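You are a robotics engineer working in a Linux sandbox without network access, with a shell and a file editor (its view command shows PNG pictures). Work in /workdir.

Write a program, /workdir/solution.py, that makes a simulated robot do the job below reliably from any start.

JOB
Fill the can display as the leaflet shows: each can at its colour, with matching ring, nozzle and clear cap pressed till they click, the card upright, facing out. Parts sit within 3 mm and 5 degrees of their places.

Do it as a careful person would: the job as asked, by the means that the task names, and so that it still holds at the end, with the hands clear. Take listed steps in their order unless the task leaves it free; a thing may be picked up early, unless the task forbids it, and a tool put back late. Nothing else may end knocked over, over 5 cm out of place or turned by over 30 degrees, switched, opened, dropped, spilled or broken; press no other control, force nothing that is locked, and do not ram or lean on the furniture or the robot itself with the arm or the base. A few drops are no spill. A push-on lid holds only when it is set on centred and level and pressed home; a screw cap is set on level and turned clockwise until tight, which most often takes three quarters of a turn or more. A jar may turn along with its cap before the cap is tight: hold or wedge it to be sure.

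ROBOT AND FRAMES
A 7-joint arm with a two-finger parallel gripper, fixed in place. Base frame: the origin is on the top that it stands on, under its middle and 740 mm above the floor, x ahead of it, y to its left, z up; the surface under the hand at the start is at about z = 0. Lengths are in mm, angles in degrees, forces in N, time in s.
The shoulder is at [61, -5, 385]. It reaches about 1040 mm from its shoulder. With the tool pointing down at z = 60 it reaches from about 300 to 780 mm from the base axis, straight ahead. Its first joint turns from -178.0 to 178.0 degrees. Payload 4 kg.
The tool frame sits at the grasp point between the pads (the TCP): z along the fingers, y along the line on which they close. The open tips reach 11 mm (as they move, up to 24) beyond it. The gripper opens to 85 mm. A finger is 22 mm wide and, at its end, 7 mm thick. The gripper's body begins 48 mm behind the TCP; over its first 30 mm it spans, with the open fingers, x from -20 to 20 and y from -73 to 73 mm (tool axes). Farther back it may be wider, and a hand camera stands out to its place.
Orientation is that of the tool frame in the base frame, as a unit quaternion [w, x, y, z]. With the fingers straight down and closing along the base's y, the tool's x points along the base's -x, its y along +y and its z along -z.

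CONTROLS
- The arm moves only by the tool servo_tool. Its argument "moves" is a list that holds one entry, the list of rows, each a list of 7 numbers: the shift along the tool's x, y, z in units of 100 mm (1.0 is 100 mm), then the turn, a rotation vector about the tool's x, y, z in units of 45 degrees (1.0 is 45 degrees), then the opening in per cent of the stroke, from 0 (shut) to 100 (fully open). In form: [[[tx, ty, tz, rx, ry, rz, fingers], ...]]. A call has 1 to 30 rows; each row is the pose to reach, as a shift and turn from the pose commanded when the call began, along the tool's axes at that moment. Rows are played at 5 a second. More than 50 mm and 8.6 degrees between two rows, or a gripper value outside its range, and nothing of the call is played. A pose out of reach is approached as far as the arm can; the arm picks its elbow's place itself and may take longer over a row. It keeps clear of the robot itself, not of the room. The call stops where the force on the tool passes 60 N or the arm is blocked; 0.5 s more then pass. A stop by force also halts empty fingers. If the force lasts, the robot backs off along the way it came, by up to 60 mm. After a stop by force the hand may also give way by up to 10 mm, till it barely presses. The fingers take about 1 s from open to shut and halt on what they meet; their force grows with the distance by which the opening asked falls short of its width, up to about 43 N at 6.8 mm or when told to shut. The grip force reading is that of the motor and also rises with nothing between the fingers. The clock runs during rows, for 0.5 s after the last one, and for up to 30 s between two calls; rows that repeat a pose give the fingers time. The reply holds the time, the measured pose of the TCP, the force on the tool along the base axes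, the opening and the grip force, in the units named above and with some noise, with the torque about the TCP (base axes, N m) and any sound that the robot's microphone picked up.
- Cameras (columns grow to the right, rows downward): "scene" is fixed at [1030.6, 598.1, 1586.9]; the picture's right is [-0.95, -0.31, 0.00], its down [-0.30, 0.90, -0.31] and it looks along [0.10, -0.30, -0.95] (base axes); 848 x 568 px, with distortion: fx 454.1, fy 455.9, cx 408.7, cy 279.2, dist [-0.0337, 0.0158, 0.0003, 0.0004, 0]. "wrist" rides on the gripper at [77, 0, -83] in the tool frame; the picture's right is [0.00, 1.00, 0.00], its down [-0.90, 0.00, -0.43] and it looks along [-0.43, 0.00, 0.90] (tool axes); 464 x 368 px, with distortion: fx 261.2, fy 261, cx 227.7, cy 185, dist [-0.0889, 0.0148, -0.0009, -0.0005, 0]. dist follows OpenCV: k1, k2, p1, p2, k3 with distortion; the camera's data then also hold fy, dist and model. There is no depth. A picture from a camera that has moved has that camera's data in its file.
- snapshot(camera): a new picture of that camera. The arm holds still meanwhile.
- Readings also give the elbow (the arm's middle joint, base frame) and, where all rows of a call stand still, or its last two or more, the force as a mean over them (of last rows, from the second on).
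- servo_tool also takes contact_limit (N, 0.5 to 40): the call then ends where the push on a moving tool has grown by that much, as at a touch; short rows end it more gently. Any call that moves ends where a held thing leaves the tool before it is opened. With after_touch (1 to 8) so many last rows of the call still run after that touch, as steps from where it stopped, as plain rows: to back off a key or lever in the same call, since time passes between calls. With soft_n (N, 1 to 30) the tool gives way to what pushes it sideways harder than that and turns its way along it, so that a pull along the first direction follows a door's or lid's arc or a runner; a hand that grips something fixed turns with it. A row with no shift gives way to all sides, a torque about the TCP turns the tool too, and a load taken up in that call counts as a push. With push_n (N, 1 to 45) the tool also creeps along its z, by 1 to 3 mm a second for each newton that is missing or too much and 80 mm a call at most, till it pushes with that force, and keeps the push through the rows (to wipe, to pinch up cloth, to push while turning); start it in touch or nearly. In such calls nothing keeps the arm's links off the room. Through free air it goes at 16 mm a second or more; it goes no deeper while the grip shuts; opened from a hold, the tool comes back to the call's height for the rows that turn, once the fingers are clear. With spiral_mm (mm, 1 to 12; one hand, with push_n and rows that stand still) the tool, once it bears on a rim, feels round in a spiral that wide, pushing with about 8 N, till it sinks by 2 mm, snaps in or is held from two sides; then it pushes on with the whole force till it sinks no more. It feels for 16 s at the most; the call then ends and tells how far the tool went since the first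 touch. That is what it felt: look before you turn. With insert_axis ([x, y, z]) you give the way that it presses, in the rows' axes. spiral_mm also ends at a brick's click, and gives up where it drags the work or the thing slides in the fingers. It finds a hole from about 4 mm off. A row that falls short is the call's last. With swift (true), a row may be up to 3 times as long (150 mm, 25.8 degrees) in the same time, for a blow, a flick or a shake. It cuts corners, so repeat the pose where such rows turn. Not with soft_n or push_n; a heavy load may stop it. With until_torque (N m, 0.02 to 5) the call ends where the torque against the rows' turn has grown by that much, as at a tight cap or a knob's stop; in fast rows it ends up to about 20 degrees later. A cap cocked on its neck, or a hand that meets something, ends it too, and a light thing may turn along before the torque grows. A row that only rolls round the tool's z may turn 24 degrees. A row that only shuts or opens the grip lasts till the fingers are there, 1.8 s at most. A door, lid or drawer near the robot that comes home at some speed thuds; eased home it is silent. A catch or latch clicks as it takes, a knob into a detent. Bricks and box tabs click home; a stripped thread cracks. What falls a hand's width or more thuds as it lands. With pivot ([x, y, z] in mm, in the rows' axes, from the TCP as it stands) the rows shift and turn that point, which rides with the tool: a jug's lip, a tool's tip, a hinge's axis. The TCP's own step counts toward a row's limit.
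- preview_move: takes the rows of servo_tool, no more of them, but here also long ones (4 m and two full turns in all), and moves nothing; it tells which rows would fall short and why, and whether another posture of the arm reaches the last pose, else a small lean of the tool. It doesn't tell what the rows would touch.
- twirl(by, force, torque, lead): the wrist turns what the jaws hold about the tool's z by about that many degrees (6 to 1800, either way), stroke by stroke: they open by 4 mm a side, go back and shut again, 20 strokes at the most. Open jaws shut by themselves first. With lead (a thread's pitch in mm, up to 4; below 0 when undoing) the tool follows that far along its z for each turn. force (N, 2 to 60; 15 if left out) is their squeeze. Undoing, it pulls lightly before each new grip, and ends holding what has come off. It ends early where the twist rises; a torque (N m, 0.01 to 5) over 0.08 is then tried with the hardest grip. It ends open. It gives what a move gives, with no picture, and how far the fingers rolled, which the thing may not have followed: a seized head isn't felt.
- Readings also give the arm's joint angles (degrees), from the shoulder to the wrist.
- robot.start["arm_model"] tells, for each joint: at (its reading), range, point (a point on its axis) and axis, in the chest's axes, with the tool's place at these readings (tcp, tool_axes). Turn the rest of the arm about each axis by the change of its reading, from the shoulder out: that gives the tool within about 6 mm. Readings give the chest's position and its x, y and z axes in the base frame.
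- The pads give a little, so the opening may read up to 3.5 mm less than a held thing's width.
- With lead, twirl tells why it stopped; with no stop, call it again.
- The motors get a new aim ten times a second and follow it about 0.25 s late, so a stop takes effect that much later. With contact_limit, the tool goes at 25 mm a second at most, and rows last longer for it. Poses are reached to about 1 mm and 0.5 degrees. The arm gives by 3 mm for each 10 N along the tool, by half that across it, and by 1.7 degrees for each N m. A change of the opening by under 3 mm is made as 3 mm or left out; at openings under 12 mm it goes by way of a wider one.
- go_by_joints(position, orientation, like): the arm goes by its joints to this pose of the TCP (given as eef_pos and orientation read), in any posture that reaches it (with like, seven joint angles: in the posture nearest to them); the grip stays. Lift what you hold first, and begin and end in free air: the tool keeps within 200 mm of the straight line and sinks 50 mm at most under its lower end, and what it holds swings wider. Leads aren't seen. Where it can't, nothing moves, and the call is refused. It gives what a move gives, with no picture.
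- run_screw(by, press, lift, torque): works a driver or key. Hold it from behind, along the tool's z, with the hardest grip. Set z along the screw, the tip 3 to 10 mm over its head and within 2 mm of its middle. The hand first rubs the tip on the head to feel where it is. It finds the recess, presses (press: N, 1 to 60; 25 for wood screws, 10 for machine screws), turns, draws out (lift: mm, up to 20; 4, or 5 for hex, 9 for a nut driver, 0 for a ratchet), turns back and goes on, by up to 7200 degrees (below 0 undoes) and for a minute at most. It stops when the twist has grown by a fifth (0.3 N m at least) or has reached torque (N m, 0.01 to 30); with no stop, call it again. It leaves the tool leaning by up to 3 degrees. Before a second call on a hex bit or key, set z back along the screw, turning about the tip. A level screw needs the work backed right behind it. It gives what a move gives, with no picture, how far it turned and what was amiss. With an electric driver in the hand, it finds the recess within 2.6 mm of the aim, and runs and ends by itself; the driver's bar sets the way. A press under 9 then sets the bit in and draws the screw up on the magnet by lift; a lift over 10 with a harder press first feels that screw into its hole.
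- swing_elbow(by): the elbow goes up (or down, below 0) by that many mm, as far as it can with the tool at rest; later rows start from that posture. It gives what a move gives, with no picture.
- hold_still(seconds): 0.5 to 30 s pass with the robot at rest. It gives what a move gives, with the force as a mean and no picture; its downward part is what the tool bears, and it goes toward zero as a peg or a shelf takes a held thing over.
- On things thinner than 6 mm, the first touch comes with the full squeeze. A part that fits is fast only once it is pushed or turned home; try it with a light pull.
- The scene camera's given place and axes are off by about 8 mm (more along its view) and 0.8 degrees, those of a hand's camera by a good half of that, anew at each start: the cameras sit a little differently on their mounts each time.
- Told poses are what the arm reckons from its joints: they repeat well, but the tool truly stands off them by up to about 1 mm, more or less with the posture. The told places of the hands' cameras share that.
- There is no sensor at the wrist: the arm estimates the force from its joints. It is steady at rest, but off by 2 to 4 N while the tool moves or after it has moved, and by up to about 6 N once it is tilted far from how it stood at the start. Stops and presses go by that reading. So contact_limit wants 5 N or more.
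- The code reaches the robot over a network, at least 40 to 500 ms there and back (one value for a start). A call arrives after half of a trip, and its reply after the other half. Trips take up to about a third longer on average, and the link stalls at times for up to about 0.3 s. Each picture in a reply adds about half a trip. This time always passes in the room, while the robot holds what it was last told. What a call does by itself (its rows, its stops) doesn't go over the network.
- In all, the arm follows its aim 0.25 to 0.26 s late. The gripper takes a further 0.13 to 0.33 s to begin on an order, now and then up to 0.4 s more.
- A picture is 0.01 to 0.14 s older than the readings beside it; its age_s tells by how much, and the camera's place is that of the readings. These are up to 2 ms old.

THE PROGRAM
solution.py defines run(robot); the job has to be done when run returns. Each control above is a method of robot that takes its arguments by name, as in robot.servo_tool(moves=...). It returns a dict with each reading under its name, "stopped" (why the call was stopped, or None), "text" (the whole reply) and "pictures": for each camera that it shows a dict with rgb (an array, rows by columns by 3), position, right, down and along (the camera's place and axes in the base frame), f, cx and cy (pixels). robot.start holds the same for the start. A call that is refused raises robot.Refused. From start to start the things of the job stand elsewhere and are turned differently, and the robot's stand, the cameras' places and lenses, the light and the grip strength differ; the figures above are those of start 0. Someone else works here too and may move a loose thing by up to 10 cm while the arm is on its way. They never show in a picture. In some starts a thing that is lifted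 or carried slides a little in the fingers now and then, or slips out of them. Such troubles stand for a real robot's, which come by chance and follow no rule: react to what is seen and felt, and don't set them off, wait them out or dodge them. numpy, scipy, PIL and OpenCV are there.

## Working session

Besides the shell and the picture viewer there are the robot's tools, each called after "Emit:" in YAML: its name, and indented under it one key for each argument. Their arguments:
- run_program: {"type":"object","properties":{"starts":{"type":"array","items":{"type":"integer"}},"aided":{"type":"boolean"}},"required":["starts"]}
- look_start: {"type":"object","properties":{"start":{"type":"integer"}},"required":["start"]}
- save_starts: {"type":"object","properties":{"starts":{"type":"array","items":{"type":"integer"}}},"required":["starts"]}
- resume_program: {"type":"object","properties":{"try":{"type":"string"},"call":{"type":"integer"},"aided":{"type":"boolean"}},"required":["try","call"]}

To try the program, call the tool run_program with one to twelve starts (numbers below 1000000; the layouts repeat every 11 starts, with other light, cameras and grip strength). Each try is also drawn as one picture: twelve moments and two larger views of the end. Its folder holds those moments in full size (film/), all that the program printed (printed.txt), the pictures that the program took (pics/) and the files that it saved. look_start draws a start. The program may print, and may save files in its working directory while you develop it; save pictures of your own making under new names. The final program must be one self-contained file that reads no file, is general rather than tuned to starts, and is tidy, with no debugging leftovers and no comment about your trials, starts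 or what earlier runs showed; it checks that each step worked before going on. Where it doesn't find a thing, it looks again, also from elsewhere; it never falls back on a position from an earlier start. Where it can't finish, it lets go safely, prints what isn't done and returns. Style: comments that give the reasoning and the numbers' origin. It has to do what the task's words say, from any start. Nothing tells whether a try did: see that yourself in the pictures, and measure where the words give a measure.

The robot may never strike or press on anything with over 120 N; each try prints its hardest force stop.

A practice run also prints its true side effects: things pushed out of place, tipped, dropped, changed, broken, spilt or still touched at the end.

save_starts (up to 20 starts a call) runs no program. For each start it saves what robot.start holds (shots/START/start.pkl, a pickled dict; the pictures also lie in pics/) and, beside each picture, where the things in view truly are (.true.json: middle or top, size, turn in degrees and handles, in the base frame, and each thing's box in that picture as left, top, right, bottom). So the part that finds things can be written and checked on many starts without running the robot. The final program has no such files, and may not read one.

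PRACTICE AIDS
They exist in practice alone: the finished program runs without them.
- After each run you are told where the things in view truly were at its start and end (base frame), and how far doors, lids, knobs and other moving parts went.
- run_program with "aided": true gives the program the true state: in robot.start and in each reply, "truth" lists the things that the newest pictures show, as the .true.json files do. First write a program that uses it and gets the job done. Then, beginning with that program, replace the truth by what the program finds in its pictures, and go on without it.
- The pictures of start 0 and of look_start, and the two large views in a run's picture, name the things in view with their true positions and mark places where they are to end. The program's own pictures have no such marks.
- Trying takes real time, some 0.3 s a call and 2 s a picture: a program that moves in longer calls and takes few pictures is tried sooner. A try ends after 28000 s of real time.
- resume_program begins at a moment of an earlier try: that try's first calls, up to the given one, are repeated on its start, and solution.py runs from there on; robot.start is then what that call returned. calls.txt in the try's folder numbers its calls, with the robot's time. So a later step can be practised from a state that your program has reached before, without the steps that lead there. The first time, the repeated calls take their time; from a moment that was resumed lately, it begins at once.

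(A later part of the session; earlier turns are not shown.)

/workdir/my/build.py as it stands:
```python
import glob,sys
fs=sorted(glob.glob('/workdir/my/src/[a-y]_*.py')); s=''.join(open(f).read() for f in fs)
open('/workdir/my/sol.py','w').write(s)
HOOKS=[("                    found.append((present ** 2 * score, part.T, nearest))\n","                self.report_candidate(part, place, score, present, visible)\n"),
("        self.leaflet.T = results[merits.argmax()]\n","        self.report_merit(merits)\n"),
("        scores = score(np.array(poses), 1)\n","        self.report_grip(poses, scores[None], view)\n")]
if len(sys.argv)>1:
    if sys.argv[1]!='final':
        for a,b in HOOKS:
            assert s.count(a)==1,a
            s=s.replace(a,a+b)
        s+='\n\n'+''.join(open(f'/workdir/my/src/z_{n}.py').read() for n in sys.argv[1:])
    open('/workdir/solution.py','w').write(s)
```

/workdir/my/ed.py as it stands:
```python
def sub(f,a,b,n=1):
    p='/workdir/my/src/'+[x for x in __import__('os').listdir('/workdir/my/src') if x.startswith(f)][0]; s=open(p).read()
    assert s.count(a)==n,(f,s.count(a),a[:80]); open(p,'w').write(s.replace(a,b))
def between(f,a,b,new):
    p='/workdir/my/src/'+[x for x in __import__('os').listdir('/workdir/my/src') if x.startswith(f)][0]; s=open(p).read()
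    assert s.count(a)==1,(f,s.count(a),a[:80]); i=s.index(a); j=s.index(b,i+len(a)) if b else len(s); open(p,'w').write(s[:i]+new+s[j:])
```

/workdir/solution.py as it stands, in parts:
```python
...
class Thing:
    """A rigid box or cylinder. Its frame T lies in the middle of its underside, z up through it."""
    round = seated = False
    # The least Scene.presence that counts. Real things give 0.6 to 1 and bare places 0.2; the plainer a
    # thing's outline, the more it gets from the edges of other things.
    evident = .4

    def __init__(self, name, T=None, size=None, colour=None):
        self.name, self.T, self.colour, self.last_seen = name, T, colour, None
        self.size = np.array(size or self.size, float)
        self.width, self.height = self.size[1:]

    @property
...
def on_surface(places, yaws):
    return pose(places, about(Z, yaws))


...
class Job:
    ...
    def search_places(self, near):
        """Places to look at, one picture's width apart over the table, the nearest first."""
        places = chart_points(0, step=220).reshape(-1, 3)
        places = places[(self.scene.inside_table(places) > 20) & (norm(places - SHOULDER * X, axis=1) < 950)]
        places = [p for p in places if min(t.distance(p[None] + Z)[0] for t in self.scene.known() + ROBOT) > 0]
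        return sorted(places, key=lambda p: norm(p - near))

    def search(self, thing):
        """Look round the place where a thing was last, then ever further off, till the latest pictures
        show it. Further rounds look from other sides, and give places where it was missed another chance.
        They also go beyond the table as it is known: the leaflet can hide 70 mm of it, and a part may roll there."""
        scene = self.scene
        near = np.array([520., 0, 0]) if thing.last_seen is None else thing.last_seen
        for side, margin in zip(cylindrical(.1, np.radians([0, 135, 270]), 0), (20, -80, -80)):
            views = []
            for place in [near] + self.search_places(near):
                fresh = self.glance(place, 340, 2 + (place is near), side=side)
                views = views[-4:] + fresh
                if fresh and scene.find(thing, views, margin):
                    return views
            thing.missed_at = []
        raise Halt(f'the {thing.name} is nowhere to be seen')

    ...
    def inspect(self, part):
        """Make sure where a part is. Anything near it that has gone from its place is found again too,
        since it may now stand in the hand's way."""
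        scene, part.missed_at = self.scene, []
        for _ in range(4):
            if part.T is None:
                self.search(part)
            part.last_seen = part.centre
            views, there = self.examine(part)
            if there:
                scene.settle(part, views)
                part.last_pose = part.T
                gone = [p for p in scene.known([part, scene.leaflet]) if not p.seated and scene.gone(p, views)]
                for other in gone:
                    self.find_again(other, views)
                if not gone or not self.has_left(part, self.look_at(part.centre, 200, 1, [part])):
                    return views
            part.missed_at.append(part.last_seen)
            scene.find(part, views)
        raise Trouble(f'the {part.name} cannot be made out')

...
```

Emit:
run_program:
  starts: [100,101,102,103,104,105,106,107,108,109,110,111]

```text
start 100: the program ran to its end; ended at 1383 s after 715 calls; force stops 0; side effects: none; picture: runs/041_start100/film.png
truly, at the start (base frame, mm): can display holder middle [682.0, 90.0, 15.0], turned 124.0 degrees; red pocket can middle [806.0, -216.0, 71.0], turned -41.0 degrees; yellow pocket can middle [874.0, -147.0, 71.0], turned -115.0 degrees; green pocket can middle [656.0, -76.0, 22.0], turned -136.0 degrees; blue pocket can middle [787.0, -94.0, 71.0], turned -129.0 degrees; display card middle [909.0, -88.0, 41.0], turned 135.0 degrees; red colour ring middle [506.0, 250.0, 14.0], turned 57.0 degrees; spray nozzle middle [526.0, 331.0, 16.0], turned 135.0 degrees; clear overcap middle [467.0, 407.0, 28.0], turned 160.0 degrees; yellow colour ring middle [415.0, 88.0, 14.0], turned 93.0 degrees; spray nozzle middle [471.0, 276.0, 16.0], turned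 135.0 degrees; clear overcap middle [407.0, 346.0, 28.0], turned -92.0 degrees; green colour ring middle [571.0, 285.0, 14.0], turned 135.0 degrees; spray nozzle middle [417.0, 222.0, 16.0], turned 135.0 degrees; clear overcap middle [298.0, 317.0, 20.0], turned -173.0 degrees; blue colour ring middle [455.0, 197.0, 14.0], turned -60.0 degrees
truly, at the end (base frame, mm): can display holder middle [683.0, 90.0, 15.0], turned 124.0 degrees; red pocket can middle [728.0, -10.0, 71.0], turned -29.0 degrees; yellow pocket can middle [688.0, 50.0, 71.0], turned -154.0 degrees; green pocket can middle [648.0, 110.0, 71.0], turned 71.0 degrees; blue pocket can middle [608.0, 169.0, 71.0], turned -138.0 degrees; display card middle [623.0, -154.0, 2.0], turned 168.0 degrees; red colour ring middle [728.0, -10.0, 118.0], turned 77.0 degrees; spray nozzle middle [608.0, 169.0, 134.0], turned 117.0 degrees; clear overcap middle [608.0, 169.0, 128.0], turned 110.0 degrees; yellow colour ring middle [688.0, 50.0, 118.0], turned 86.0 degrees; spray nozzle middle [648.0, 110.0, 134.0], turned 102.0 degrees; clear overcap middle [648.0, 110.0, 128.0], turned -148.0 degrees; green colour ring middle [648.0, 110.0, 118.0], turned 110.0 degrees; spray nozzle middle [688.0, 50.0, 134.0], turned 104.0 degrees; clear overcap middle [688.0, 50.0, 128.0], turned 107.0 degrees; blue colour ring middle [608.0, 169.0, 118.0], turned -26.0 degrees
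the red can slipped out of the fingers; trying again
the card slipped out of the fingers; trying again
the fallen card is hemmed in; trying again
the fallen card is hemmed in; trying again
the fallen card is hemmed in; trying again
the fallen card is hemmed in; trying again
the fallen card is hemmed in; trying again
the fallen card is hemmed in; trying again
the fallen card is hemmed in; trying again
the fallen card is hemmed in; trying again
the fallen card is hemmed in; trying again
Stopped: too many troubles.
Not done: card.

start 101: the program ran to its end; ended at 13910 s after 5159 calls; force stops 0; side effects: cd cap0 on the floor; picture: runs/041_start101/film.png
truly, at the start (base frame, mm): can display holder middle [656.0, 69.0, 15.0], turned 23.0 degrees; red pocket can middle [778.0, -256.0, 71.0], turned 157.0 degrees; yellow pocket can middle [881.0, -172.0, 71.0], turned -45.0 degrees; green pocket can middle [743.0, -153.0, 71.0], turned -139.0 degrees; blue pocket can middle [787.0, -73.0, 71.0], turned -101.0 degrees; display card middle [898.0, -73.0, 41.0], turned 131.0 degrees; red colour ring middle [568.0, 200.0, 6.0], turned 72.0 degrees; spray nozzle middle [526.0, 331.0, 16.0], turned 135.0 degrees; clear overcap middle [453.0, 411.0, 28.0], turned 47.0 degrees; yellow colour ring middle [438.0, 87.0, 11.0], turned -14.0 degrees; spray nozzle middle [458.0, 235.0, 16.0], turned -43.0 degrees; clear overcap middle [356.0, 372.0, 20.0], turned 61.0 degrees; green colour ring middle [595.0, 267.0, 14.0], turned -142.0 degrees; spray nozzle middle [417.0, 222.0, 16.0], turned 135.0 degrees; clear overcap middle [244.0, 238.0, 23.0], turned 69.0 degrees; blue colour ring middle [479.0, 148.0, 14.0], turned 142.0 degrees
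truly, at the end (base frame, mm): can display holder middle [656.0, 69.0, 15.0], turned 23.0 degrees; red pocket can middle [550.0, 44.0, 71.0], turned -142.0 degrees; yellow pocket can middle [616.0, 72.0, 71.0], turned -142.0 degrees; green pocket can middle [682.0, 100.0, 71.0], turned -123.0 degrees; blue pocket can middle [749.0, 128.0, 71.0], turned -81.0 degrees; display card middle [898.0, -73.0, 41.0], turned 131.0 degrees; red colour ring middle [550.0, 44.0, 118.0], turned 125.0 degrees; spray nozzle middle [749.0, 128.0, 134.0], turned 108.0 degrees; clear overcap middle [1678.0, 19.0, -717.0], turned 148.0 degrees; yellow colour ring middle [616.0, 72.0, 118.0], turned 52.0 degrees; spray nozzle middle [682.0, 100.0, 134.0], turned -66.0 degrees; clear overcap middle [682.0, 100.0, 128.0], turned 19.0 degrees; green colour ring middle [682.0, 100.0, 118.0], turned -162.0 degrees; spray nozzle middle [616.0, 72.0, 134.0], turned 116.0 degrees; clear overcap middle [616.0, 72.0, 128.0], turned 78.0 degrees; blue colour ring middle [749.0, 128.0, 118.0], turned 131.0 degrees
the cap slipped out of the fingers; trying again
the cap cannot be made out; trying again
the cap cannot be made out; trying again
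the cap cannot be made out; trying again
the cap cannot be made out; trying again
the cap cannot be made out; trying again
the cap cannot be made out; trying again
the cap cannot be made out; trying again
the cap cannot be made out; trying again
the cap cannot be made out; trying again
the cap cannot be made out; trying again
Stopped: too many troubles.
Not done: cap, card.

start 102: the program ran to its end; ended at 1148 s after 600 calls; force stops 0; side effects: none; picture: runs/041_start102/film.png
truly, at the start (base frame, mm): can display holder middle [517.0, 191.0, 15.0], turned 173.0 degrees; red pocket can middle [699.0, -147.0, 71.0], turned 173.0 degrees; yellow pocket can middle [775.0, -70.0, 71.0], turned 113.0 degrees; green pocket can middle [616.0, -49.0, 71.0], turned -137.0 degrees; blue pocket can middle [664.0, 2.0, 71.0], turned 79.0 degrees; display card middle [768.0, 36.0, 41.0], turned 133.0 degrees; red colour ring middle [375.0, 372.0, 14.0], turned 135.0 degrees; spray nozzle middle [384.0, 472.0, 16.0], turned 135.0 degrees; clear overcap middle [173.0, 462.0, 20.0], turned -32.0 degrees; yellow colour ring middle [266.0, 263.0, 14.0], turned 135.0 degrees; spray nozzle middle [322.0, 449.0, 16.0], turned -38.0 degrees; clear overcap middle [278.0, 470.0, 28.0], turned 135.0 degrees; green colour ring middle [449.0, 453.0, 14.0], turned -109.0 degrees; spray nozzle middle [270.0, 353.0, 16.0], turned 67.0 degrees; clear overcap middle [314.0, 530.0, 28.0], turned -164.0 degrees; blue colour ring middle [321.0, 318.0, 14.0], turned 135.0 degrees
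truly, at the end (base frame, mm): can display holder middle [517.0, 191.0, 15.0], turned 173.0 degrees; red pocket can middle [622.0, 160.0, 71.0], turned -160.0 degrees; yellow pocket can middle [551.0, 169.0, 71.0], turned 145.0 degrees; green pocket can middle [480.0, 178.0, 71.0], turned -117.0 degrees; blue pocket can middle [408.0, 186.0, 71.0], turned 97.0 degrees; display card middle [523.0, 232.0, 41.0], turned 173.0 degrees; red colour ring middle [622.0, 160.0, 118.0], turned 98.0 degrees; spray nozzle middle [408.0, 186.0, 134.0], turned 95.0 degrees; clear overcap middle [551.0, 169.0, 128.0], turned -80.0 degrees; yellow colour ring middle [551.0, 169.0, 118.0], turned 98.0 degrees; spray nozzle middle [480.0, 178.0, 134.0], turned 9.0 degrees; clear overcap middle [480.0, 178.0, 128.0], turned 99.0 degrees; green colour ring middle [480.0, 178.0, 118.0], turned -127.0 degrees; spray nozzle middle [551.0, 169.0, 134.0], turned 30.0 degrees; clear overcap middle [408.0, 186.0, 128.0], turned 151.0 degrees; blue colour ring middle [408.0, 186.0, 118.0], turned 100.0 degrees
the blue ring is no longer where it was; trying again
The display is filled.

start 103: the program ran to its end; ended at 1191 s after 647 calls; force stops 0; side effects: none; picture: runs/041_start103/film.png
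truly, at the start (base frame, mm): can display holder middle [557.0, 91.0, 15.0], turned 141.0 degrees; red pocket can middle [763.0, -201.0, 71.0], turned 144.0 degrees; yellow pocket can middle [820.0, -102.0, 71.0], turned -136.0 degrees; green pocket can middle [684.0, -85.0, 71.0], turned 131.0 degrees; blue pocket can middle [761.0, -42.0, 71.0], turned -136.0 degrees; display card middle [851.0, -12.0, 41.0], turned 134.0 degrees; red colour ring middle [456.0, 267.0, 14.0], turned -95.0 degrees; spray nozzle middle [380.0, 405.0, 16.0], turned -117.0 degrees; clear overcap middle [322.0, 421.0, 28.0], turned -65.0 degrees; yellow colour ring middle [337.0, 193.0, 14.0], turned 135.0 degrees; spray nozzle middle [365.0, 342.0, 16.0], turned 5.0 degrees; clear overcap middle [351.0, 505.0, 20.0], turned -123.0 degrees; green colour ring middle [525.0, 340.0, 14.0], turned 41.0 degrees; spray nozzle middle [352.0, 280.0, 16.0], turned -172.0 degrees; clear overcap middle [204.0, 359.0, 20.0], turned 63.0 degrees; blue colour ring middle [390.0, 237.0, 14.0], turned -129.0 degrees
truly, at the end (base frame, mm): can display holder middle [557.0, 91.0, 15.0], turned 141.0 degrees; red pocket can middle [630.0, 8.0, 71.0], turned 166.0 degrees; yellow pocket can middle [574.0, 54.0, 71.0], turned -135.0 degrees; green pocket can middle [518.0, 99.0, 71.0], turned 143.0 degrees; blue pocket can middle [462.0, 144.0, 71.0], turned -124.0 degrees; display card middle [582.0, 121.0, 41.0], turned 141.0 degrees; red colour ring middle [630.0, 8.0, 118.0], turned -158.0 degrees; clear overcap middle [518.0, 99.0, 128.0], turned -120.0 degrees; yellow colour ring middle [574.0, 54.0, 118.0], turned 100.0 degrees; spray nozzle middle [518.0, 99.0, 134.0], turned -36.0 degrees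; clear overcap middle [462.0, 144.0, 128.0], turned -176.0 degrees; green colour ring middle [518.0, 99.0, 118.0], turned 11.0 degrees; spray nozzle middle [574.0, 54.0, 134.0], turned 148.0 degrees; clear overcap middle [574.0, 54.0, 128.0], turned -18.0 degrees; blue colour ring middle [462.0, 144.0, 118.0], turned -113.0 degrees; spray nozzle middle [630.0, 8.0, 134.0], turned -111.0 degrees
The display is filled.

start 104: the program ran to its end; ended at 1454 s after 676 calls; force stops 0; side effects: none; picture: runs/041_start104/film.png
truly, at the start (base frame, mm): can display holder middle [622.0, 51.0, 15.0], turned -8.0 degrees; red pocket can middle [819.0, -224.0, 71.0], turned 79.0 degrees; yellow pocket can middle [889.0, -304.0, 63.0], turned 169.0 degrees; green pocket can middle [741.0, -165.0, 71.0], turned 121.0 degrees; blue pocket can middle [790.0, -103.0, 71.0], turned 162.0 degrees; display card middle [896.0, -50.0, 41.0], turned 138.0 degrees; red colour ring middle [511.0, 221.0, 14.0], turned 17.0 degrees; spray nozzle middle [526.0, 331.0, 16.0], turned 135.0 degrees; clear overcap middle [432.0, 407.0, 26.0], turned -29.0 degrees; yellow colour ring middle [383.0, 117.0, 14.0], turned 27.0 degrees; spray nozzle middle [501.0, 296.0, 16.0], turned -47.0 degrees; clear overcap middle [296.0, 313.0, 20.0], turned -146.0 degrees; green colour ring middle [628.0, 283.0, 10.0], turned 45.0 degrees; spray nozzle middle [422.0, 197.0, 16.0], turned 162.0 degrees; clear overcap middle [363.0, 257.0, 28.0], turned 49.0 degrees; blue colour ring middle [448.0, 151.0, 14.0], turned -83.0 degrees
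truly, at the end (base frame, mm): can display holder middle [623.0, 51.0, 15.0], turned -8.0 degrees; red pocket can middle [518.0, 84.0, 71.0], turned -40.0 degrees; yellow pocket can middle [590.0, 74.0, 71.0], turned 169.0 degrees; green pocket can middle [661.0, 64.0, 71.0], turned 134.0 degrees; blue pocket can middle [731.0, 54.0, 71.0], turned 176.0 degrees; display card middle [618.0, 10.0, 41.0], turned -8.0 degrees; red colour ring middle [518.0, 84.0, 118.0], turned -8.0 degrees; spray nozzle middle [731.0, 54.0, 134.0], turned 109.0 degrees; clear overcap middle [731.0, 54.0, 128.0], turned -161.0 degrees; yellow colour ring middle [590.0, 74.0, 118.0], turned 11.0 degrees; spray nozzle middle [661.0, 64.0, 134.0], turned -68.0 degrees; clear overcap middle [590.0, 74.0, 128.0], turned 152.0 degrees; green colour ring middle [661.0, 64.0, 118.0], turned 56.0 degrees; spray nozzle middle [590.0, 74.0, 134.0], turned 148.0 degrees; clear overcap middle [661.0, 64.0, 128.0], turned 15.0 degrees; blue colour ring middle [731.0, 54.0, 118.0], turned -66.0 degrees
The display is filled.

start 105: the program ran to its end; ended at 1006 s after 534 calls; force stops 0; side effects: none; picture: runs/041_start105/film.png
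truly, at the start (base frame, mm): can display holder middle [362.0, 320.0, 15.0], turned -172.0 degrees; red pocket can middle [254.0, 0.0, 71.0], turned -35.0 degrees; yellow pocket can middle [356.0, 13.0, 71.0], turned 172.0 degrees; green pocket can middle [273.0, 140.0, 71.0], turned -53.0 degrees; blue pocket can middle [353.0, 144.0, 71.0], turned 148.0 degrees; display card middle [446.0, 43.0, 41.0], turned 82.0 degrees; red colour ring middle [401.0, 561.0, 14.0], turned 88.0 degrees; spray nozzle middle [455.0, 612.0, 16.0], turned 90.0 degrees; clear overcap middle [292.0, 761.0, 20.0], turned -63.0 degrees; yellow colour ring middle [215.0, 527.0, 14.0], turned -49.0 degrees; spray nozzle middle [378.0, 612.0, 16.0], turned 90.0 degrees; clear overcap middle [379.0, 686.0, 28.0], turned 90.0 degrees; green colour ring middle [502.0, 549.0, 11.0], turned 165.0 degrees; spray nozzle middle [301.0, 612.0, 16.0], turned 90.0 degrees; clear overcap middle [452.0, 683.0, 28.0], turned -146.0 degrees; blue colour ring middle [301.0, 548.0, 14.0], turned 90.0 degrees
truly, at the end (base frame, mm): can display holder middle [362.0, 320.0, 15.0], turned -172.0 degrees; red pocket can middle [471.0, 318.0, 71.0], turned 12.0 degrees; yellow pocket can middle [400.0, 308.0, 71.0], turned -155.0 degrees; green pocket can middle [329.0, 297.0, 71.0], turned -40.0 degrees; blue pocket can middle [258.0, 287.0, 71.0], turned 165.0 degrees; display card middle [356.0, 359.0, 41.0], turned -172.0 degrees; red colour ring middle [471.0, 318.0, 118.0], turned 64.0 degrees; spray nozzle middle [258.0, 287.0, 134.0], turned 92.0 degrees; clear overcap middle [258.0, 287.0, 128.0], turned 26.0 degrees; yellow colour ring middle [400.0, 308.0, 118.0], turned -95.0 degrees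; spray nozzle middle [329.0, 297.0, 134.0], turned 76.0 degrees; clear overcap middle [400.0, 308.0, 128.0], turned 95.0 degrees; green colour ring middle [329.0, 297.0, 118.0], turned 37.0 degrees; spray nozzle middle [400.0, 308.0, 134.0], turned 66.0 degrees; clear overcap middle [329.0, 297.0, 128.0], turned 36.0 degrees; blue colour ring middle [258.0, 287.0, 118.0], turned 71.0 degrees
The display is filled.

start 106: the program ran to its end; ended at 1269 s after 581 calls; force stops 0; side effects: none; picture: runs/041_start106/film.png
truly, at the start (base frame, mm): can display holder middle [384.0, 344.0, 15.0], turned 71.0 degrees; red pocket can middle [281.0, -119.0, 22.0], turned -179.0 degrees; yellow pocket can middle [363.0, -72.0, 63.0], turned 46.0 degrees; green pocket can middle [267.0, 132.0, 71.0], turned 137.0 degrees; blue pocket can middle [392.0, 132.0, 71.0], turned 112.0 degrees; display card middle [441.0, 49.0, 41.0], turned 87.0 degrees; red colour ring middle [364.0, 550.0, 14.0], turned -74.0 degrees; spray nozzle middle [456.0, 612.0, 16.0], turned 90.0 degrees; clear overcap middle [415.0, 759.0, 20.0], turned 4.0 degrees; yellow colour ring middle [225.0, 548.0, 14.0], turned 90.0 degrees; spray nozzle middle [369.0, 617.0, 16.0], turned 145.0 degrees; clear overcap middle [456.0, 693.0, 28.0], turned 5.0 degrees; green colour ring middle [456.0, 548.0, 14.0], turned 90.0 degrees; spray nozzle middle [302.0, 612.0, 16.0], turned 90.0 degrees; clear overcap middle [254.0, 676.0, 28.0], turned -45.0 degrees; blue colour ring middle [302.0, 548.0, 14.0], turned 90.0 degrees
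truly, at the end (base frame, mm): can display holder middle [384.0, 344.0, 15.0], turned 71.0 degrees; red pocket can middle [332.0, 248.0, 71.0], turned -152.0 degrees; yellow pocket can middle [356.0, 316.0, 71.0], turned 104.0 degrees; green pocket can middle [379.0, 384.0, 71.0], turned 163.0 degrees; blue pocket can middle [403.0, 452.0, 71.0], turned 144.0 degrees; display card middle [422.0, 332.0, 41.0], turned 71.0 degrees; red colour ring middle [332.0, 248.0, 118.0], turned -98.0 degrees; spray nozzle middle [403.0, 452.0, 134.0], turned 87.0 degrees; clear overcap middle [403.0, 452.0, 128.0], turned -176.0 degrees; yellow colour ring middle [356.0, 316.0, 118.0], turned 55.0 degrees; spray nozzle middle [379.0, 384.0, 134.0], turned 132.0 degrees; clear overcap middle [379.0, 384.0, 128.0], turned 29.0 degrees; green colour ring middle [379.0, 384.0, 118.0], turned 99.0 degrees; spray nozzle middle [356.0, 316.0, 134.0], turned 65.0 degrees; clear overcap middle [356.0, 316.0, 128.0], turned -83.0 degrees; blue colour ring middle [403.0, 452.0, 118.0], turned 101.0 degrees
The display is filled.

start 107: the program ran to its end; ended at 1362 s after 636 calls; force stops 0; side effects: none; picture: runs/041_start107/film.png
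truly, at the start (base frame, mm): can display holder middle [655.0, 55.0, 15.0], turned -112.0 degrees; red pocket can middle [822.0, -254.0, 71.0], turned -3.0 degrees; yellow pocket can middle [878.0, -170.0, 71.0], turned 26.0 degrees; green pocket can middle [719.0, -143.0, 71.0], turned 118.0 degrees; blue pocket can middle [770.0, -80.0, 71.0], turned 101.0 degrees; display card middle [867.0, -50.0, 41.0], turned 144.0 degrees; red colour ring middle [541.0, 241.0, 14.0], turned -13.0 degrees; spray nozzle middle [526.0, 330.0, 16.0], turned 135.0 degrees; clear overcap middle [425.0, 437.0, 20.0], turned 101.0 degrees; yellow colour ring middle [428.0, 76.0, 10.0], turned 149.0 degrees; spray nozzle middle [431.0, 266.0, 16.0], turned -141.0 degrees; clear overcap middle [419.0, 328.0, 28.0], turned 135.0 degrees; green colour ring middle [623.0, 285.0, 11.0], turned -120.0 degrees; spray nozzle middle [448.0, 199.0, 16.0], turned -63.0 degrees; clear overcap middle [251.0, 249.0, 20.0], turned -97.0 degrees; blue colour ring middle [530.0, 139.0, 6.0], turned -53.0 degrees
truly, at the end (base frame, mm): can display holder middle [655.0, 55.0, 15.0], turned -112.0 degrees; red pocket can middle [713.0, 148.0, 71.0], turned 27.0 degrees; yellow pocket can middle [686.0, 82.0, 71.0], turned 93.0 degrees; green pocket can middle [658.0, 15.0, 71.0], turned 128.0 degrees; blue pocket can middle [631.0, -52.0, 71.0], turned 125.0 degrees; display card middle [618.0, 70.0, 41.0], turned -112.0 degrees; red colour ring middle [713.0, 148.0, 118.0], turned -38.0 degrees; spray nozzle middle [631.0, -52.0, 134.0], turned 95.0 degrees; clear overcap middle [631.0, -52.0, 128.0], turned 66.0 degrees; yellow colour ring middle [686.0, 82.0, 118.0], turned -165.0 degrees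; spray nozzle middle [658.0, 15.0, 134.0], turned 150.0 degrees; clear overcap middle [658.0, 15.0, 128.0], turned 120.0 degrees; green colour ring middle [658.0, 15.0, 118.0], turned -115.0 degrees; spray nozzle middle [686.0, 82.0, 134.0], turned -79.0 degrees; clear overcap middle [686.0, 82.0, 128.0], turned -105.0 degrees; blue colour ring middle [631.0, -52.0, 118.0], turned -56.0 degrees
The display is filled.

start 108: the program ran to its end; ended at 1179 s after 645 calls; force stops 0; side effects: none; picture: runs/041_start108/film.png
truly, at the start (base frame, mm): can display holder middle [592.0, 116.0, 15.0], turned -150.0 degrees; red pocket can middle [822.0, -307.0, 22.0], turned 43.0 degrees; yellow pocket can middle [833.0, -211.0, 63.0], turned -49.0 degrees; green pocket can middle [677.0, -131.0, 71.0], turned 142.0 degrees; blue pocket can middle [748.0, -48.0, 71.0], turned -135.0 degrees; display card middle [838.0, -18.0, 41.0], turned 135.0 degrees; red colour ring middle [446.0, 301.0, 14.0], turned 135.0 degrees; spray nozzle middle [438.0, 421.0, 16.0], turned -150.0 degrees; clear overcap middle [392.0, 471.0, 28.0], turned -150.0 degrees; yellow colour ring middle [360.0, 118.0, 6.0], turned 42.0 degrees; spray nozzle middle [383.0, 378.0, 16.0], turned 49.0 degrees; clear overcap middle [268.0, 392.0, 25.0], turned 12.0 degrees; green colour ring middle [517.0, 408.0, 10.0], turned 34.0 degrees; spray nozzle middle [366.0, 282.0, 16.0], turned 131.0 degrees; clear overcap middle [180.0, 344.0, 20.0], turned -179.0 degrees; blue colour ring middle [400.0, 203.0, 12.0], turned -24.0 degrees
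truly, at the end (base frame, mm): can display holder middle [592.0, 116.0, 15.0], turned -150.0 degrees; red pocket can middle [695.0, 155.0, 71.0], turned 62.0 degrees; yellow pocket can middle [632.0, 119.0, 71.0], turned 10.0 degrees; green pocket can middle [570.0, 82.0, 71.0], turned 163.0 degrees; blue pocket can middle [508.0, 46.0, 71.0], turned -130.0 degrees; display card middle [572.0, 150.0, 41.0], turned -150.0 degrees; red colour ring middle [695.0, 155.0, 118.0], turned 118.0 degrees; spray nozzle middle [508.0, 46.0, 134.0], turned 112.0 degrees; clear overcap middle [508.0, 46.0, 128.0], turned 153.0 degrees; yellow colour ring middle [632.0, 119.0, 118.0], turned -8.0 degrees; spray nozzle middle [570.0, 82.0, 134.0], turned 20.0 degrees; clear overcap middle [570.0, 82.0, 128.0], turned -109.0 degrees; green colour ring middle [570.0, 82.0, 118.0], turned 0.0 degrees; spray nozzle middle [632.0, 119.0, 134.0], turned 101.0 degrees; clear overcap middle [632.0, 119.0, 128.0], turned 126.0 degrees; blue colour ring middle [508.0, 46.0, 118.0], turned 16.0 degrees
The display is filled.

start 109: the program ran to its end; ended at 976 s after 542 calls; force stops 0; side effects: none; picture: runs/041_start109/film.png
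truly, at the start (base frame, mm): can display holder middle [461.0, -103.0, 15.0], turned 123.0 degrees; red pocket can middle [191.0, -244.0, 71.0], turned -101.0 degrees; yellow pocket can middle [120.0, -306.0, 63.0], turned -113.0 degrees; green pocket can middle [260.0, -205.0, 71.0], turned 137.0 degrees; blue pocket can middle [321.0, -240.0, 71.0], turned -19.0 degrees; display card middle [354.0, -351.0, 41.0], turned 47.0 degrees; red colour ring middle [635.0, 33.0, 14.0], turned -23.0 degrees; spray nozzle middle [755.0, 40.0, 16.0], turned 45.0 degrees; clear overcap middle [805.0, 142.0, 28.0], turned -173.0 degrees; yellow colour ring middle [546.0, 158.0, 14.0], turned 45.0 degrees; spray nozzle middle [741.0, 95.0, 16.0], turned -28.0 degrees; clear overcap middle [674.0, 223.0, 28.0], turned 60.0 degrees; green colour ring middle [675.0, -30.0, 11.0], turned 19.0 degrees; spray nozzle middle [649.0, 171.0, 16.0], turned -73.0 degrees; clear overcap middle [769.0, 245.0, 20.0], turned -171.0 degrees; blue colour ring middle [600.0, 118.0, 14.0], turned -134.0 degrees
truly, at the end (base frame, mm): can display holder middle [462.0, -103.0, 15.0], turned 123.0 degrees; red pocket can middle [505.0, -204.0, 71.0], turned -50.0 degrees; yellow pocket can middle [466.0, -143.0, 71.0], turned -72.0 degrees; green pocket can middle [427.0, -83.0, 71.0], turned 164.0 degrees; blue pocket can middle [388.0, -22.0, 71.0], turned -10.0 degrees; display card middle [495.0, -81.0, 41.0], turned 123.0 degrees; red colour ring middle [505.0, -204.0, 118.0], turned -59.0 degrees; spray nozzle middle [388.0, -22.0, 134.0], turned 44.0 degrees; clear overcap middle [388.0, -22.0, 128.0], turned 72.0 degrees; yellow colour ring middle [466.0, -143.0, 118.0], turned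 31.0 degrees; spray nozzle middle [427.0, -83.0, 134.0], turned -52.0 degrees; clear overcap middle [466.0, -143.0, 128.0], turned 24.0 degrees; green colour ring middle [427.0, -83.0, 118.0], turned -42.0 degrees; spray nozzle middle [505.0, -204.0, 134.0], turned -156.0 degrees; clear overcap middle [427.0, -83.0, 128.0], turned 101.0 degrees; blue colour ring middle [388.0, -22.0, 118.0], turned -147.0 degrees
The display is filled.

start 110: the program ran to its end; ended at 966 s after 571 calls; force stops 0; side effects: none; picture: runs/041_start110/film.png
truly, at the start (base frame, mm): can display holder middle [505.0, 114.0, 15.0], turned -30.0 degrees; red pocket can middle [406.0, -227.0, 71.0], turned 144.0 degrees; yellow pocket can middle [510.0, -186.0, 71.0], turned -177.0 degrees; green pocket can middle [414.0, -133.0, 71.0], turned -153.0 degrees; blue pocket can middle [551.0, -112.0, 71.0], turned -168.0 degrees; display card middle [603.0, -178.0, 41.0], turned 83.0 degrees; red colour ring middle [538.0, 316.0, 14.0], turned 101.0 degrees; spray nozzle middle [605.0, 412.0, 16.0], turned 90.0 degrees; clear overcap middle [619.0, 516.0, 28.0], turned 80.0 degrees; yellow colour ring middle [366.0, 293.0, 6.0], turned 81.0 degrees; spray nozzle middle [528.0, 412.0, 16.0], turned 90.0 degrees; clear overcap middle [534.0, 460.0, 28.0], turned 177.0 degrees; green colour ring middle [653.0, 432.0, 11.0], turned -86.0 degrees; spray nozzle middle [500.0, 415.0, 16.0], turned 170.0 degrees; clear overcap middle [384.0, 565.0, 20.0], turned 106.0 degrees; blue colour ring middle [464.0, 327.0, 14.0], turned 139.0 degrees
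truly, at the end (base frame, mm): can display holder middle [506.0, 114.0, 15.0], turned -30.0 degrees; red pocket can middle [422.0, 184.0, 71.0], turned -151.0 degrees; yellow pocket can middle [484.0, 147.0, 71.0], turned -169.0 degrees; green pocket can middle [546.0, 111.0, 71.0], turned -110.0 degrees; blue pocket can middle [608.0, 75.0, 71.0], turned -139.0 degrees; display card middle [486.0, 80.0, 41.0], turned -30.0 degrees; red colour ring middle [422.0, 184.0, 118.0], turned 104.0 degrees; spray nozzle middle [608.0, 75.0, 134.0], turned 69.0 degrees; clear overcap middle [608.0, 75.0, 128.0], turned 36.0 degrees; yellow colour ring middle [484.0, 147.0, 118.0], turned 12.0 degrees; spray nozzle middle [546.0, 111.0, 134.0], turned 67.0 degrees; clear overcap middle [484.0, 147.0, 128.0], turned 137.0 degrees; green colour ring middle [546.0, 111.0, 118.0], turned -11.0 degrees; spray nozzle middle [484.0, 148.0, 134.0], turned 160.0 degrees; clear overcap middle [546.0, 111.0, 128.0], turned 60.0 degrees; blue colour ring middle [608.0, 75.0, 118.0], turned 118.0 degrees
The display is filled.

start 111: the program ran to its end; ended at 1118 s after 622 calls; force stops 0; side effects: none; picture: runs/041_start111/film.png
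truly, at the start (base frame, mm): can display holder middle [682.0, 90.0, 15.0], turned 124.0 degrees; red pocket can middle [806.0, -216.0, 71.0], turned -41.0 degrees; yellow pocket can middle [874.0, -147.0, 71.0], turned -115.0 degrees; green pocket can middle [656.0, -76.0, 22.0], turned -136.0 degrees; blue pocket can middle [787.0, -94.0, 71.0], turned -129.0 degrees; display card middle [909.0, -88.0, 41.0], turned 135.0 degrees; red colour ring middle [506.0, 250.0, 14.0], turned 57.0 degrees; spray nozzle middle [526.0, 331.0, 16.0], turned 135.0 degrees; clear overcap middle [467.0, 407.0, 28.0], turned 160.0 degrees; yellow colour ring middle [415.0, 88.0, 14.0], turned 93.0 degrees; spray nozzle middle [471.0, 276.0, 16.0], turned 135.0 degrees; clear overcap middle [407.0, 346.0, 28.0], turned -92.0 degrees; green colour ring middle [571.0, 285.0, 14.0], turned 135.0 degrees; spray nozzle middle [417.0, 222.0, 16.0], turned 135.0 degrees; clear overcap middle [298.0, 317.0, 20.0], turned -173.0 degrees; blue colour ring middle [455.0, 197.0, 14.0], turned -60.0 degrees
truly, at the end (base frame, mm): can display holder middle [683.0, 90.0, 15.0], turned 124.0 degrees; red pocket can middle [728.0, -10.0, 71.0], turned -22.0 degrees; yellow pocket can middle [688.0, 50.0, 71.0], turned -158.0 degrees; green pocket can middle [648.0, 110.0, 71.0], turned 69.0 degrees; blue pocket can middle [608.0, 170.0, 71.0], turned -125.0 degrees; display card middle [716.0, 111.0, 41.0], turned 124.0 degrees; red colour ring middle [728.0, -10.0, 118.0], turned 66.0 degrees; spray nozzle middle [608.0, 170.0, 134.0], turned 116.0 degrees; clear overcap middle [608.0, 170.0, 128.0], turned 110.0 degrees; yellow colour ring middle [688.0, 50.0, 118.0], turned 78.0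 degrees; spray nozzle middle [648.0, 110.0, 134.0], turned 107.0 degrees; clear overcap middle [648.0, 110.0, 128.0], turned -151.0 degrees; green colour ring middle [648.0, 110.0, 118.0], turned 109.0 degrees; spray nozzle middle [688.0, 50.0, 134.0], turned 114.0 degrees; clear overcap middle [688.0, 50.0, 128.0], turned 119.0 degrees; blue colour ring middle [608.0, 170.0, 118.0], turned -46.0 degrees
The display is filled.
```

```bash
cd /workdir/runs; ls -la --time-style=full-iso 041_start1*/log.txt | awk '{print $7,$9}'; grep -n -i -E "slipped|cannot|PART" 041_start101/log.txt | cut -c1-140 | tail -22; grep -n -i -E "slipped|hemmed|PART card" 041_start100/log.txt | cut -c1-160 | head -5; tail -30 041_start100/log.txt | cut -c1-200
```

```text
11:42:51.695716157 041_start100/log.txt
16:27:15.760435890 041_start101/log.txt
11:37:22.967702292 041_start102/log.txt
11:40:23.771709918 041_start103/log.txt
11:43:58.103718958 041_start104/log.txt
11:33:08.435691556 041_start105/log.txt
11:40:05.135709131 041_start106/log.txt
11:42:43.435715808 041_start107/log.txt
11:38:47.039705838 041_start108/log.txt
11:33:04.055691371 041_start109/log.txt
11:33:22.831692163 041_start110/log.txt
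11:37:02.575701431 041_start111/log.txt
632: 338  715.9 c  80  #### PART nozzle yellow
681: 369  765.1 c  82  #### PART nozzle green
730: 400  815.4 c  83  #### PART nozzle blue
780: 432  870.2 c  85  #### PART cap red
829: 463  922.8 c  86  #### PART cap yellow
879: 495  976.1 c  88  #### PART cap green
927: 525 1027.8 c  89  #### PART cap blue
954: 542 1059.3 c  90   !! TROUBLE the cap slipped out of the fingers
1921:1207 2855.2 c 197    !! TROUBLE the cap cannot be made out
2429:1571 3860.6 c 247    !! TROUBLE the cap cannot be made out
2921:1936 4846.9 c 294    !! TROUBLE the cap cannot be made out
3424:2304 5840.3 c 339    !! TROUBLE the cap cannot be made out
3919:2669 6825.1 c 385    !! TROUBLE the cap cannot be made out
4415:3034 7814.5 c 430    !! TROUBLE the cap cannot be made out
4912:3399 8794.1 c 471    !! TROUBLE the cap cannot be made out
5687:3915 10228.2 c 554    !! TROUBLE the cap cannot be made out
6242:4285 11349.7 c 626    !! TROUBLE the cap cannot be made out
6893:4699 12580.3 c 733    !! TROUBLE the cap cannot be made out
7554:5158 13906.4 c 819    !! TROUBLE the cap cannot be made out
7560:    raise Trouble(f'the {part.name} cannot be made out')
7561:<run_path>.Trouble: the cap cannot be made out
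7570:    self.inspect(part)
299: 133  359.4 c  73   !! TROUBLE the red can slipped out of the fingers
1086: 640 1234.0 c  97  #### PART card None
1114: 658 1287.9 c  99   !! TROUBLE the card slipped out of the fingers
1132: 669 1315.3 c 102   !! TROUBLE the fallen card is hemmed in
1141: 674 1322.3 c 102   !! TROUBLE the fallen card is hemmed in
 699 1358.0 c 105  > pick card
 700 1360.0 c 105   . servo 2  [ 643.2 -153.4  104.9] F [-1.   1.4  1.9] op 85.0 g 0.0 q   
 700 1360.0 c 105   > inspect card
 701 1361.0 c 105    . go_by   [ 643.2 -153.4  104.9] F [-1.   1.4  1.9] op 85.0 g 0.1 q [-13  75   0  33   4  91  12]  
 702 1361.0 c 105    pic 702
 703 1365.1 c 105    . go_by   [ 627.7 -173.   105.4] F [0.3 0.3 1.1] op 85.0 g 0.1 q [-24  66   1  54 -16  73 -43]  
 704 1365.1 c 105    pic 704
 704 1365.1 c 105   = card [ 622.4 -153.5    2. ] t90 y168  pres [1.0, 1.0]
 704 1365.1 c 106   !! TROUBLE the fallen card is hemmed in
 704 1365.1 c 106  > pick card
 705 1367.0 c 106   . servo 2  [ 627.5 -173.   105.1] F [0.3 0.4 1.1] op 85.0 g 0.0 q   
 705 1367.0 c 106   > inspect card
 706 1368.0 c 106    . go_by   [ 627.5 -172.9  105.1] F [0.3 0.3 1.1] op 85.0 g 0.1 q [-24  66   1  54 -16  73 -43]  
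 707 1368.0 c 106    pic 707
 708 1372.1 c 106    . go_by   [ 643.  -153.9  105.5] F [-1.9  0.5  2.4] op 85.0 g 0.0 q [-13  75   0  33   5  92  12]  
 709 1372.1 c 106    pic 709
 709 1372.1 c 106   = card [ 622.5 -153.3    2. ] t90 y168  pres [1.0, 1.0]
 709 1372.1 c 106   !! TROUBLE the fallen card is hemmed in
 709 1372.1 c 106  > pick card
 710 1374.1 c 106   . servo 2  [ 642.8 -154.   105.5] F [-2.   0.6  2.2] op 85.0 g 0.1 q   
 710 1374.1 c 106   > inspect card
 711 1375.0 c 106    . go_by   [ 642.8 -153.9  105.5] F [-2.   0.6  2.1] op 85.0 g 0.0 q [-13  75   0  33   5  92  12]  
 712 1375.0 c 106    pic 712
 713 1379.4 c 106    . go_by   [ 627.5 -173.4  104.9] F [0.4 0.9 1.5] op 85.0 g 0.1 q [-24  66   1  54 -17  73 -43]  
 714 1379.4 c 106    pic 714
 714 1379.4 c 106   = card [ 622.6 -153.5    2. ] t90 y168  pres [1.0, 1.0]
 714 1379.4 c 107   !! TROUBLE the fallen card is hemmed in
 714 1379.4 c 107  > withdraw
 715 1382.7 c 107   . servo 9  [ 627.5 -173.   280.4] F [0.1 0.8 0.5] op 85.0 g 0.2 q   
 715 1382.7 c 107  END
```

View /workdir/runs/041_start100/film.png

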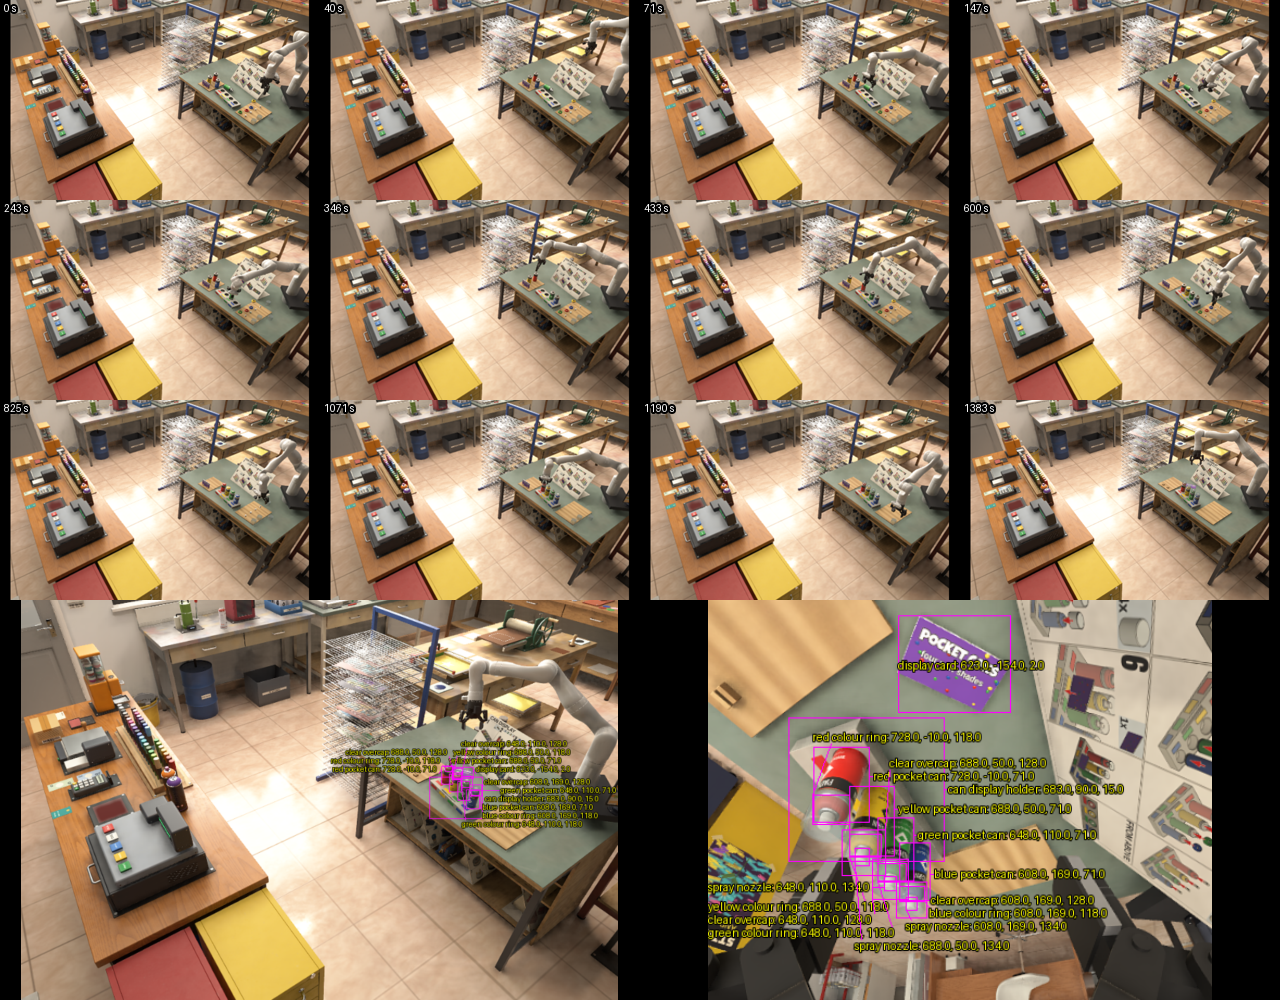

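```bash
cd /workdir/my; cat > e47.py <<'E'
from ed import *
sub('b_', """    round = seated = False
""", """    round = seated = False
    sought = 0              # at how many places it has been looked for since it was last made out
""")
sub('h_', """            for place in [near] + self.search_places(near):
                fresh =""", """            for place in [near] + self.search_places(near):
                # The table has about 20 places. After three times that many, the thing is not on it.
                thing.sought += 1
                if thing.sought > 60:
                    break
                fresh =""")
sub('h_', """                part.last_pose = part.T
                gone =""", """                part.last_pose, part.sought = part.T, 0
                gone =""")
E
python e47.py && python build.py final && awk 'length>120' ../solution.py; diff -r src_041 src; cd ..; python - <<'E'
import solution as s, numpy as np
class R: pass
r=R(); r.start=dict(orientation=[0,0,1,0],eef_pos=[500,0,300],force=[0,0,0],opening=85,**{'joint angles':[0,30,0,90,0,60,0]})
j=s.Job(r); j.scene.table=s.Thing('table',s.on_surface([500,50,0],90),(1260,800,0)); n=[]
j.glance=lambda *a,**k:n.append(1) or [1]
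print('places',len(j.search_places(np.zeros(3))))
j.scene.find=lambda *a:len(n)%7==0
try:
    for _ in range(50): j.search(j.scene.parts[-2])
except s.Halt as e: print(len(n),e)
E
grep -n -E "open\(|pickle|report_|truth|_MAXT" solution.py; wc -l solution.py
```

```text
diff -r src_041/b_things.py src/b_things.py
47a48
>     sought = 0              # at how many places it has been looked for since it was last made out
diff -r src_041/h_job.py src/h_job.py
114a115,118
>                 # The table has about 20 places. After three times that many, the thing is not on it.
>                 thing.sought += 1
>                 if thing.sought > 60:
>                     break
162c166
<                 part.last_pose = part.T
---
>                 part.last_pose, part.sought = part.T, 0
places 21
60 the cap is nowhere to be seen
2267 solution.py
```

Emit:
run_program:
  starts: [116,120,121]

```text
start 116: the program ran to its end; ended at 1097 s after 586 calls; force stops 0; side effects: none; picture: runs/042_start116/film.png
truly, at the start (base frame, mm): can display holder middle [362.0, 320.0, 15.0], turned -172.0 degrees; red pocket can middle [254.0, 0.0, 71.0], turned -35.0 degrees; yellow pocket can middle [356.0, 13.0, 71.0], turned 172.0 degrees; green pocket can middle [273.0, 140.0, 71.0], turned -53.0 degrees; blue pocket can middle [353.0, 144.0, 71.0], turned 148.0 degrees; display card middle [446.0, 43.0, 41.0], turned 82.0 degrees; red colour ring middle [401.0, 561.0, 14.0], turned 88.0 degrees; spray nozzle middle [455.0, 612.0, 16.0], turned 90.0 degrees; clear overcap middle [292.0, 761.0, 20.0], turned -63.0 degrees; yellow colour ring middle [215.0, 527.0, 14.0], turned -49.0 degrees; spray nozzle middle [378.0, 612.0, 16.0], turned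 90.0 degrees; clear overcap middle [379.0, 686.0, 28.0], turned 90.0 degrees; green colour ring middle [502.0, 549.0, 11.0], turned 165.0 degrees; spray nozzle middle [301.0, 612.0, 16.0], turned 90.0 degrees; clear overcap middle [452.0, 683.0, 28.0], turned -146.0 degrees; blue colour ring middle [301.0, 548.0, 14.0], turned 90.0 degrees
truly, at the end (base frame, mm): can display holder middle [362.0, 320.0, 15.0], turned -172.0 degrees; red pocket can middle [471.0, 318.0, 71.0], turned 14.0 degrees; yellow pocket can middle [400.0, 307.0, 71.0], turned -143.0 degrees; green pocket can middle [329.0, 297.0, 71.0], turned -28.0 degrees; blue pocket can middle [257.0, 287.0, 71.0], turned 161.0 degrees; display card middle [355.0, 361.0, 41.0], turned -172.0 degrees; red colour ring middle [471.0, 318.0, 118.0], turned 63.0 degrees; spray nozzle middle [257.0, 287.0, 134.0], turned 89.0 degrees; clear overcap middle [257.0, 287.0, 128.0], turned 26.0 degrees; yellow colour ring middle [400.0, 307.0, 118.0], turned -84.0 degrees; spray nozzle middle [329.0, 297.0, 134.0], turned 76.0 degrees; clear overcap middle [400.0, 307.0, 128.0], turned 85.0 degrees; green colour ring middle [329.0, 297.0, 118.0], turned 37.0 degrees; spray nozzle middle [400.0, 307.0, 134.0], turned 65.0 degrees; clear overcap middle [329.0, 297.0, 128.0], turned -44.0 degrees; blue colour ring middle [257.0, 287.0, 118.0], turned 70.0 degrees
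the yellow can slipped out of the fingers; trying again
the nozzle is no longer where it was; trying again
the cap slipped out of the fingers; trying again
The display is filled.

start 120: the program ran to its end; ended at 1019 s after 589 calls; force stops 0; side effects: none; picture: runs/042_start120/film.png
truly, at the start (base frame, mm): can display holder middle [461.0, -103.0, 15.0], turned 123.0 degrees; red pocket can middle [191.0, -244.0, 71.0], turned -101.0 degrees; yellow pocket can middle [120.0, -306.0, 63.0], turned -113.0 degrees; green pocket can middle [260.0, -205.0, 71.0], turned 137.0 degrees; blue pocket can middle [321.0, -240.0, 71.0], turned -19.0 degrees; display card middle [354.0, -351.0, 41.0], turned 47.0 degrees; red colour ring middle [635.0, 33.0, 14.0], turned -23.0 degrees; spray nozzle middle [755.0, 40.0, 16.0], turned 45.0 degrees; clear overcap middle [805.0, 142.0, 28.0], turned -173.0 degrees; yellow colour ring middle [546.0, 158.0, 14.0], turned 45.0 degrees; spray nozzle middle [741.0, 95.0, 16.0], turned -28.0 degrees; clear overcap middle [674.0, 223.0, 28.0], turned 60.0 degrees; green colour ring middle [675.0, -30.0, 11.0], turned 19.0 degrees; spray nozzle middle [649.0, 171.0, 16.0], turned -73.0 degrees; clear overcap middle [769.0, 245.0, 20.0], turned -171.0 degrees; blue colour ring middle [600.0, 118.0, 14.0], turned -134.0 degrees
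truly, at the end (base frame, mm): can display holder middle [462.0, -103.0, 15.0], turned 123.0 degrees; red pocket can middle [505.0, -204.0, 71.0], turned -37.0 degrees; yellow pocket can middle [465.0, -143.0, 71.0], turned -75.0 degrees; green pocket can middle [427.0, -83.0, 71.0], turned 174.0 degrees; blue pocket can middle [388.0, -22.0, 71.0], turned 1.0 degrees; display card middle [495.0, -81.0, 41.0], turned 123.0 degrees; red colour ring middle [505.0, -204.0, 118.0], turned -60.0 degrees; spray nozzle middle [388.0, -22.0, 134.0], turned 39.0 degrees; clear overcap middle [388.0, -22.0, 128.0], turned 72.0 degrees; yellow colour ring middle [465.0, -143.0, 118.0], turned 30.0 degrees; spray nozzle middle [427.0, -83.0, 134.0], turned -56.0 degrees; clear overcap middle [465.0, -143.0, 128.0], turned 17.0 degrees; green colour ring middle [427.0, -83.0, 118.0], turned -37.0 degrees; spray nozzle middle [505.0, -204.0, 134.0], turned -163.0 degrees; clear overcap middle [427.0, -83.0, 128.0], turned 101.0 degrees; blue colour ring middle [388.0, -22.0, 118.0], turned -133.0 degrees
the cap is no longer where it was; trying again
The display is filled.

start 121: the program ran to its end; ended at 1053 s after 547 calls; force stops 0; side effects: none; picture: runs/042_start121/film.png
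truly, at the start (base frame, mm): can display holder middle [505.0, 114.0, 15.0], turned -30.0 degrees; red pocket can middle [406.0, -227.0, 71.0], turned 144.0 degrees; yellow pocket can middle [510.0, -186.0, 71.0], turned -177.0 degrees; green pocket can middle [414.0, -133.0, 71.0], turned -153.0 degrees; blue pocket can middle [551.0, -112.0, 71.0], turned -168.0 degrees; display card middle [603.0, -178.0, 41.0], turned 83.0 degrees; red colour ring middle [538.0, 316.0, 14.0], turned 101.0 degrees; spray nozzle middle [605.0, 412.0, 16.0], turned 90.0 degrees; clear overcap middle [619.0, 516.0, 28.0], turned 80.0 degrees; yellow colour ring middle [366.0, 293.0, 6.0], turned 81.0 degrees; spray nozzle middle [528.0, 412.0, 16.0], turned 90.0 degrees; clear overcap middle [534.0, 460.0, 28.0], turned 177.0 degrees; green colour ring middle [653.0, 432.0, 11.0], turned -86.0 degrees; spray nozzle middle [500.0, 415.0, 16.0], turned 170.0 degrees; clear overcap middle [384.0, 565.0, 20.0], turned 106.0 degrees; blue colour ring middle [464.0, 327.0, 14.0], turned 139.0 degrees
truly, at the end (base frame, mm): can display holder middle [506.0, 114.0, 15.0], turned -30.0 degrees; red pocket can middle [422.0, 185.0, 71.0], turned -155.0 degrees; yellow pocket can middle [484.0, 148.0, 71.0], turned -160.0 degrees; green pocket can middle [546.0, 112.0, 71.0], turned -115.0 degrees; blue pocket can middle [608.0, 75.0, 71.0], turned -138.0 degrees; display card middle [486.0, 80.0, 41.0], turned -30.0 degrees; red colour ring middle [422.0, 185.0, 118.0], turned 94.0 degrees; spray nozzle middle [608.0, 75.0, 134.0], turned 66.0 degrees; clear overcap middle [608.0, 75.0, 128.0], turned 34.0 degrees; yellow colour ring middle [484.0, 148.0, 118.0], turned 1.0 degrees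; spray nozzle middle [546.0, 112.0, 134.0], turned 22.0 degrees; clear overcap middle [546.0, 112.0, 128.0], turned 155.0 degrees; green colour ring middle [546.0, 112.0, 118.0], turned -13.0 degrees; spray nozzle middle [484.0, 148.0, 134.0], turned 169.0 degrees; clear overcap middle [484.0, 148.0, 128.0], turned 72.0 degrees; blue colour ring middle [608.0, 75.0, 118.0], turned 108.0 degrees
The display is filled.
```

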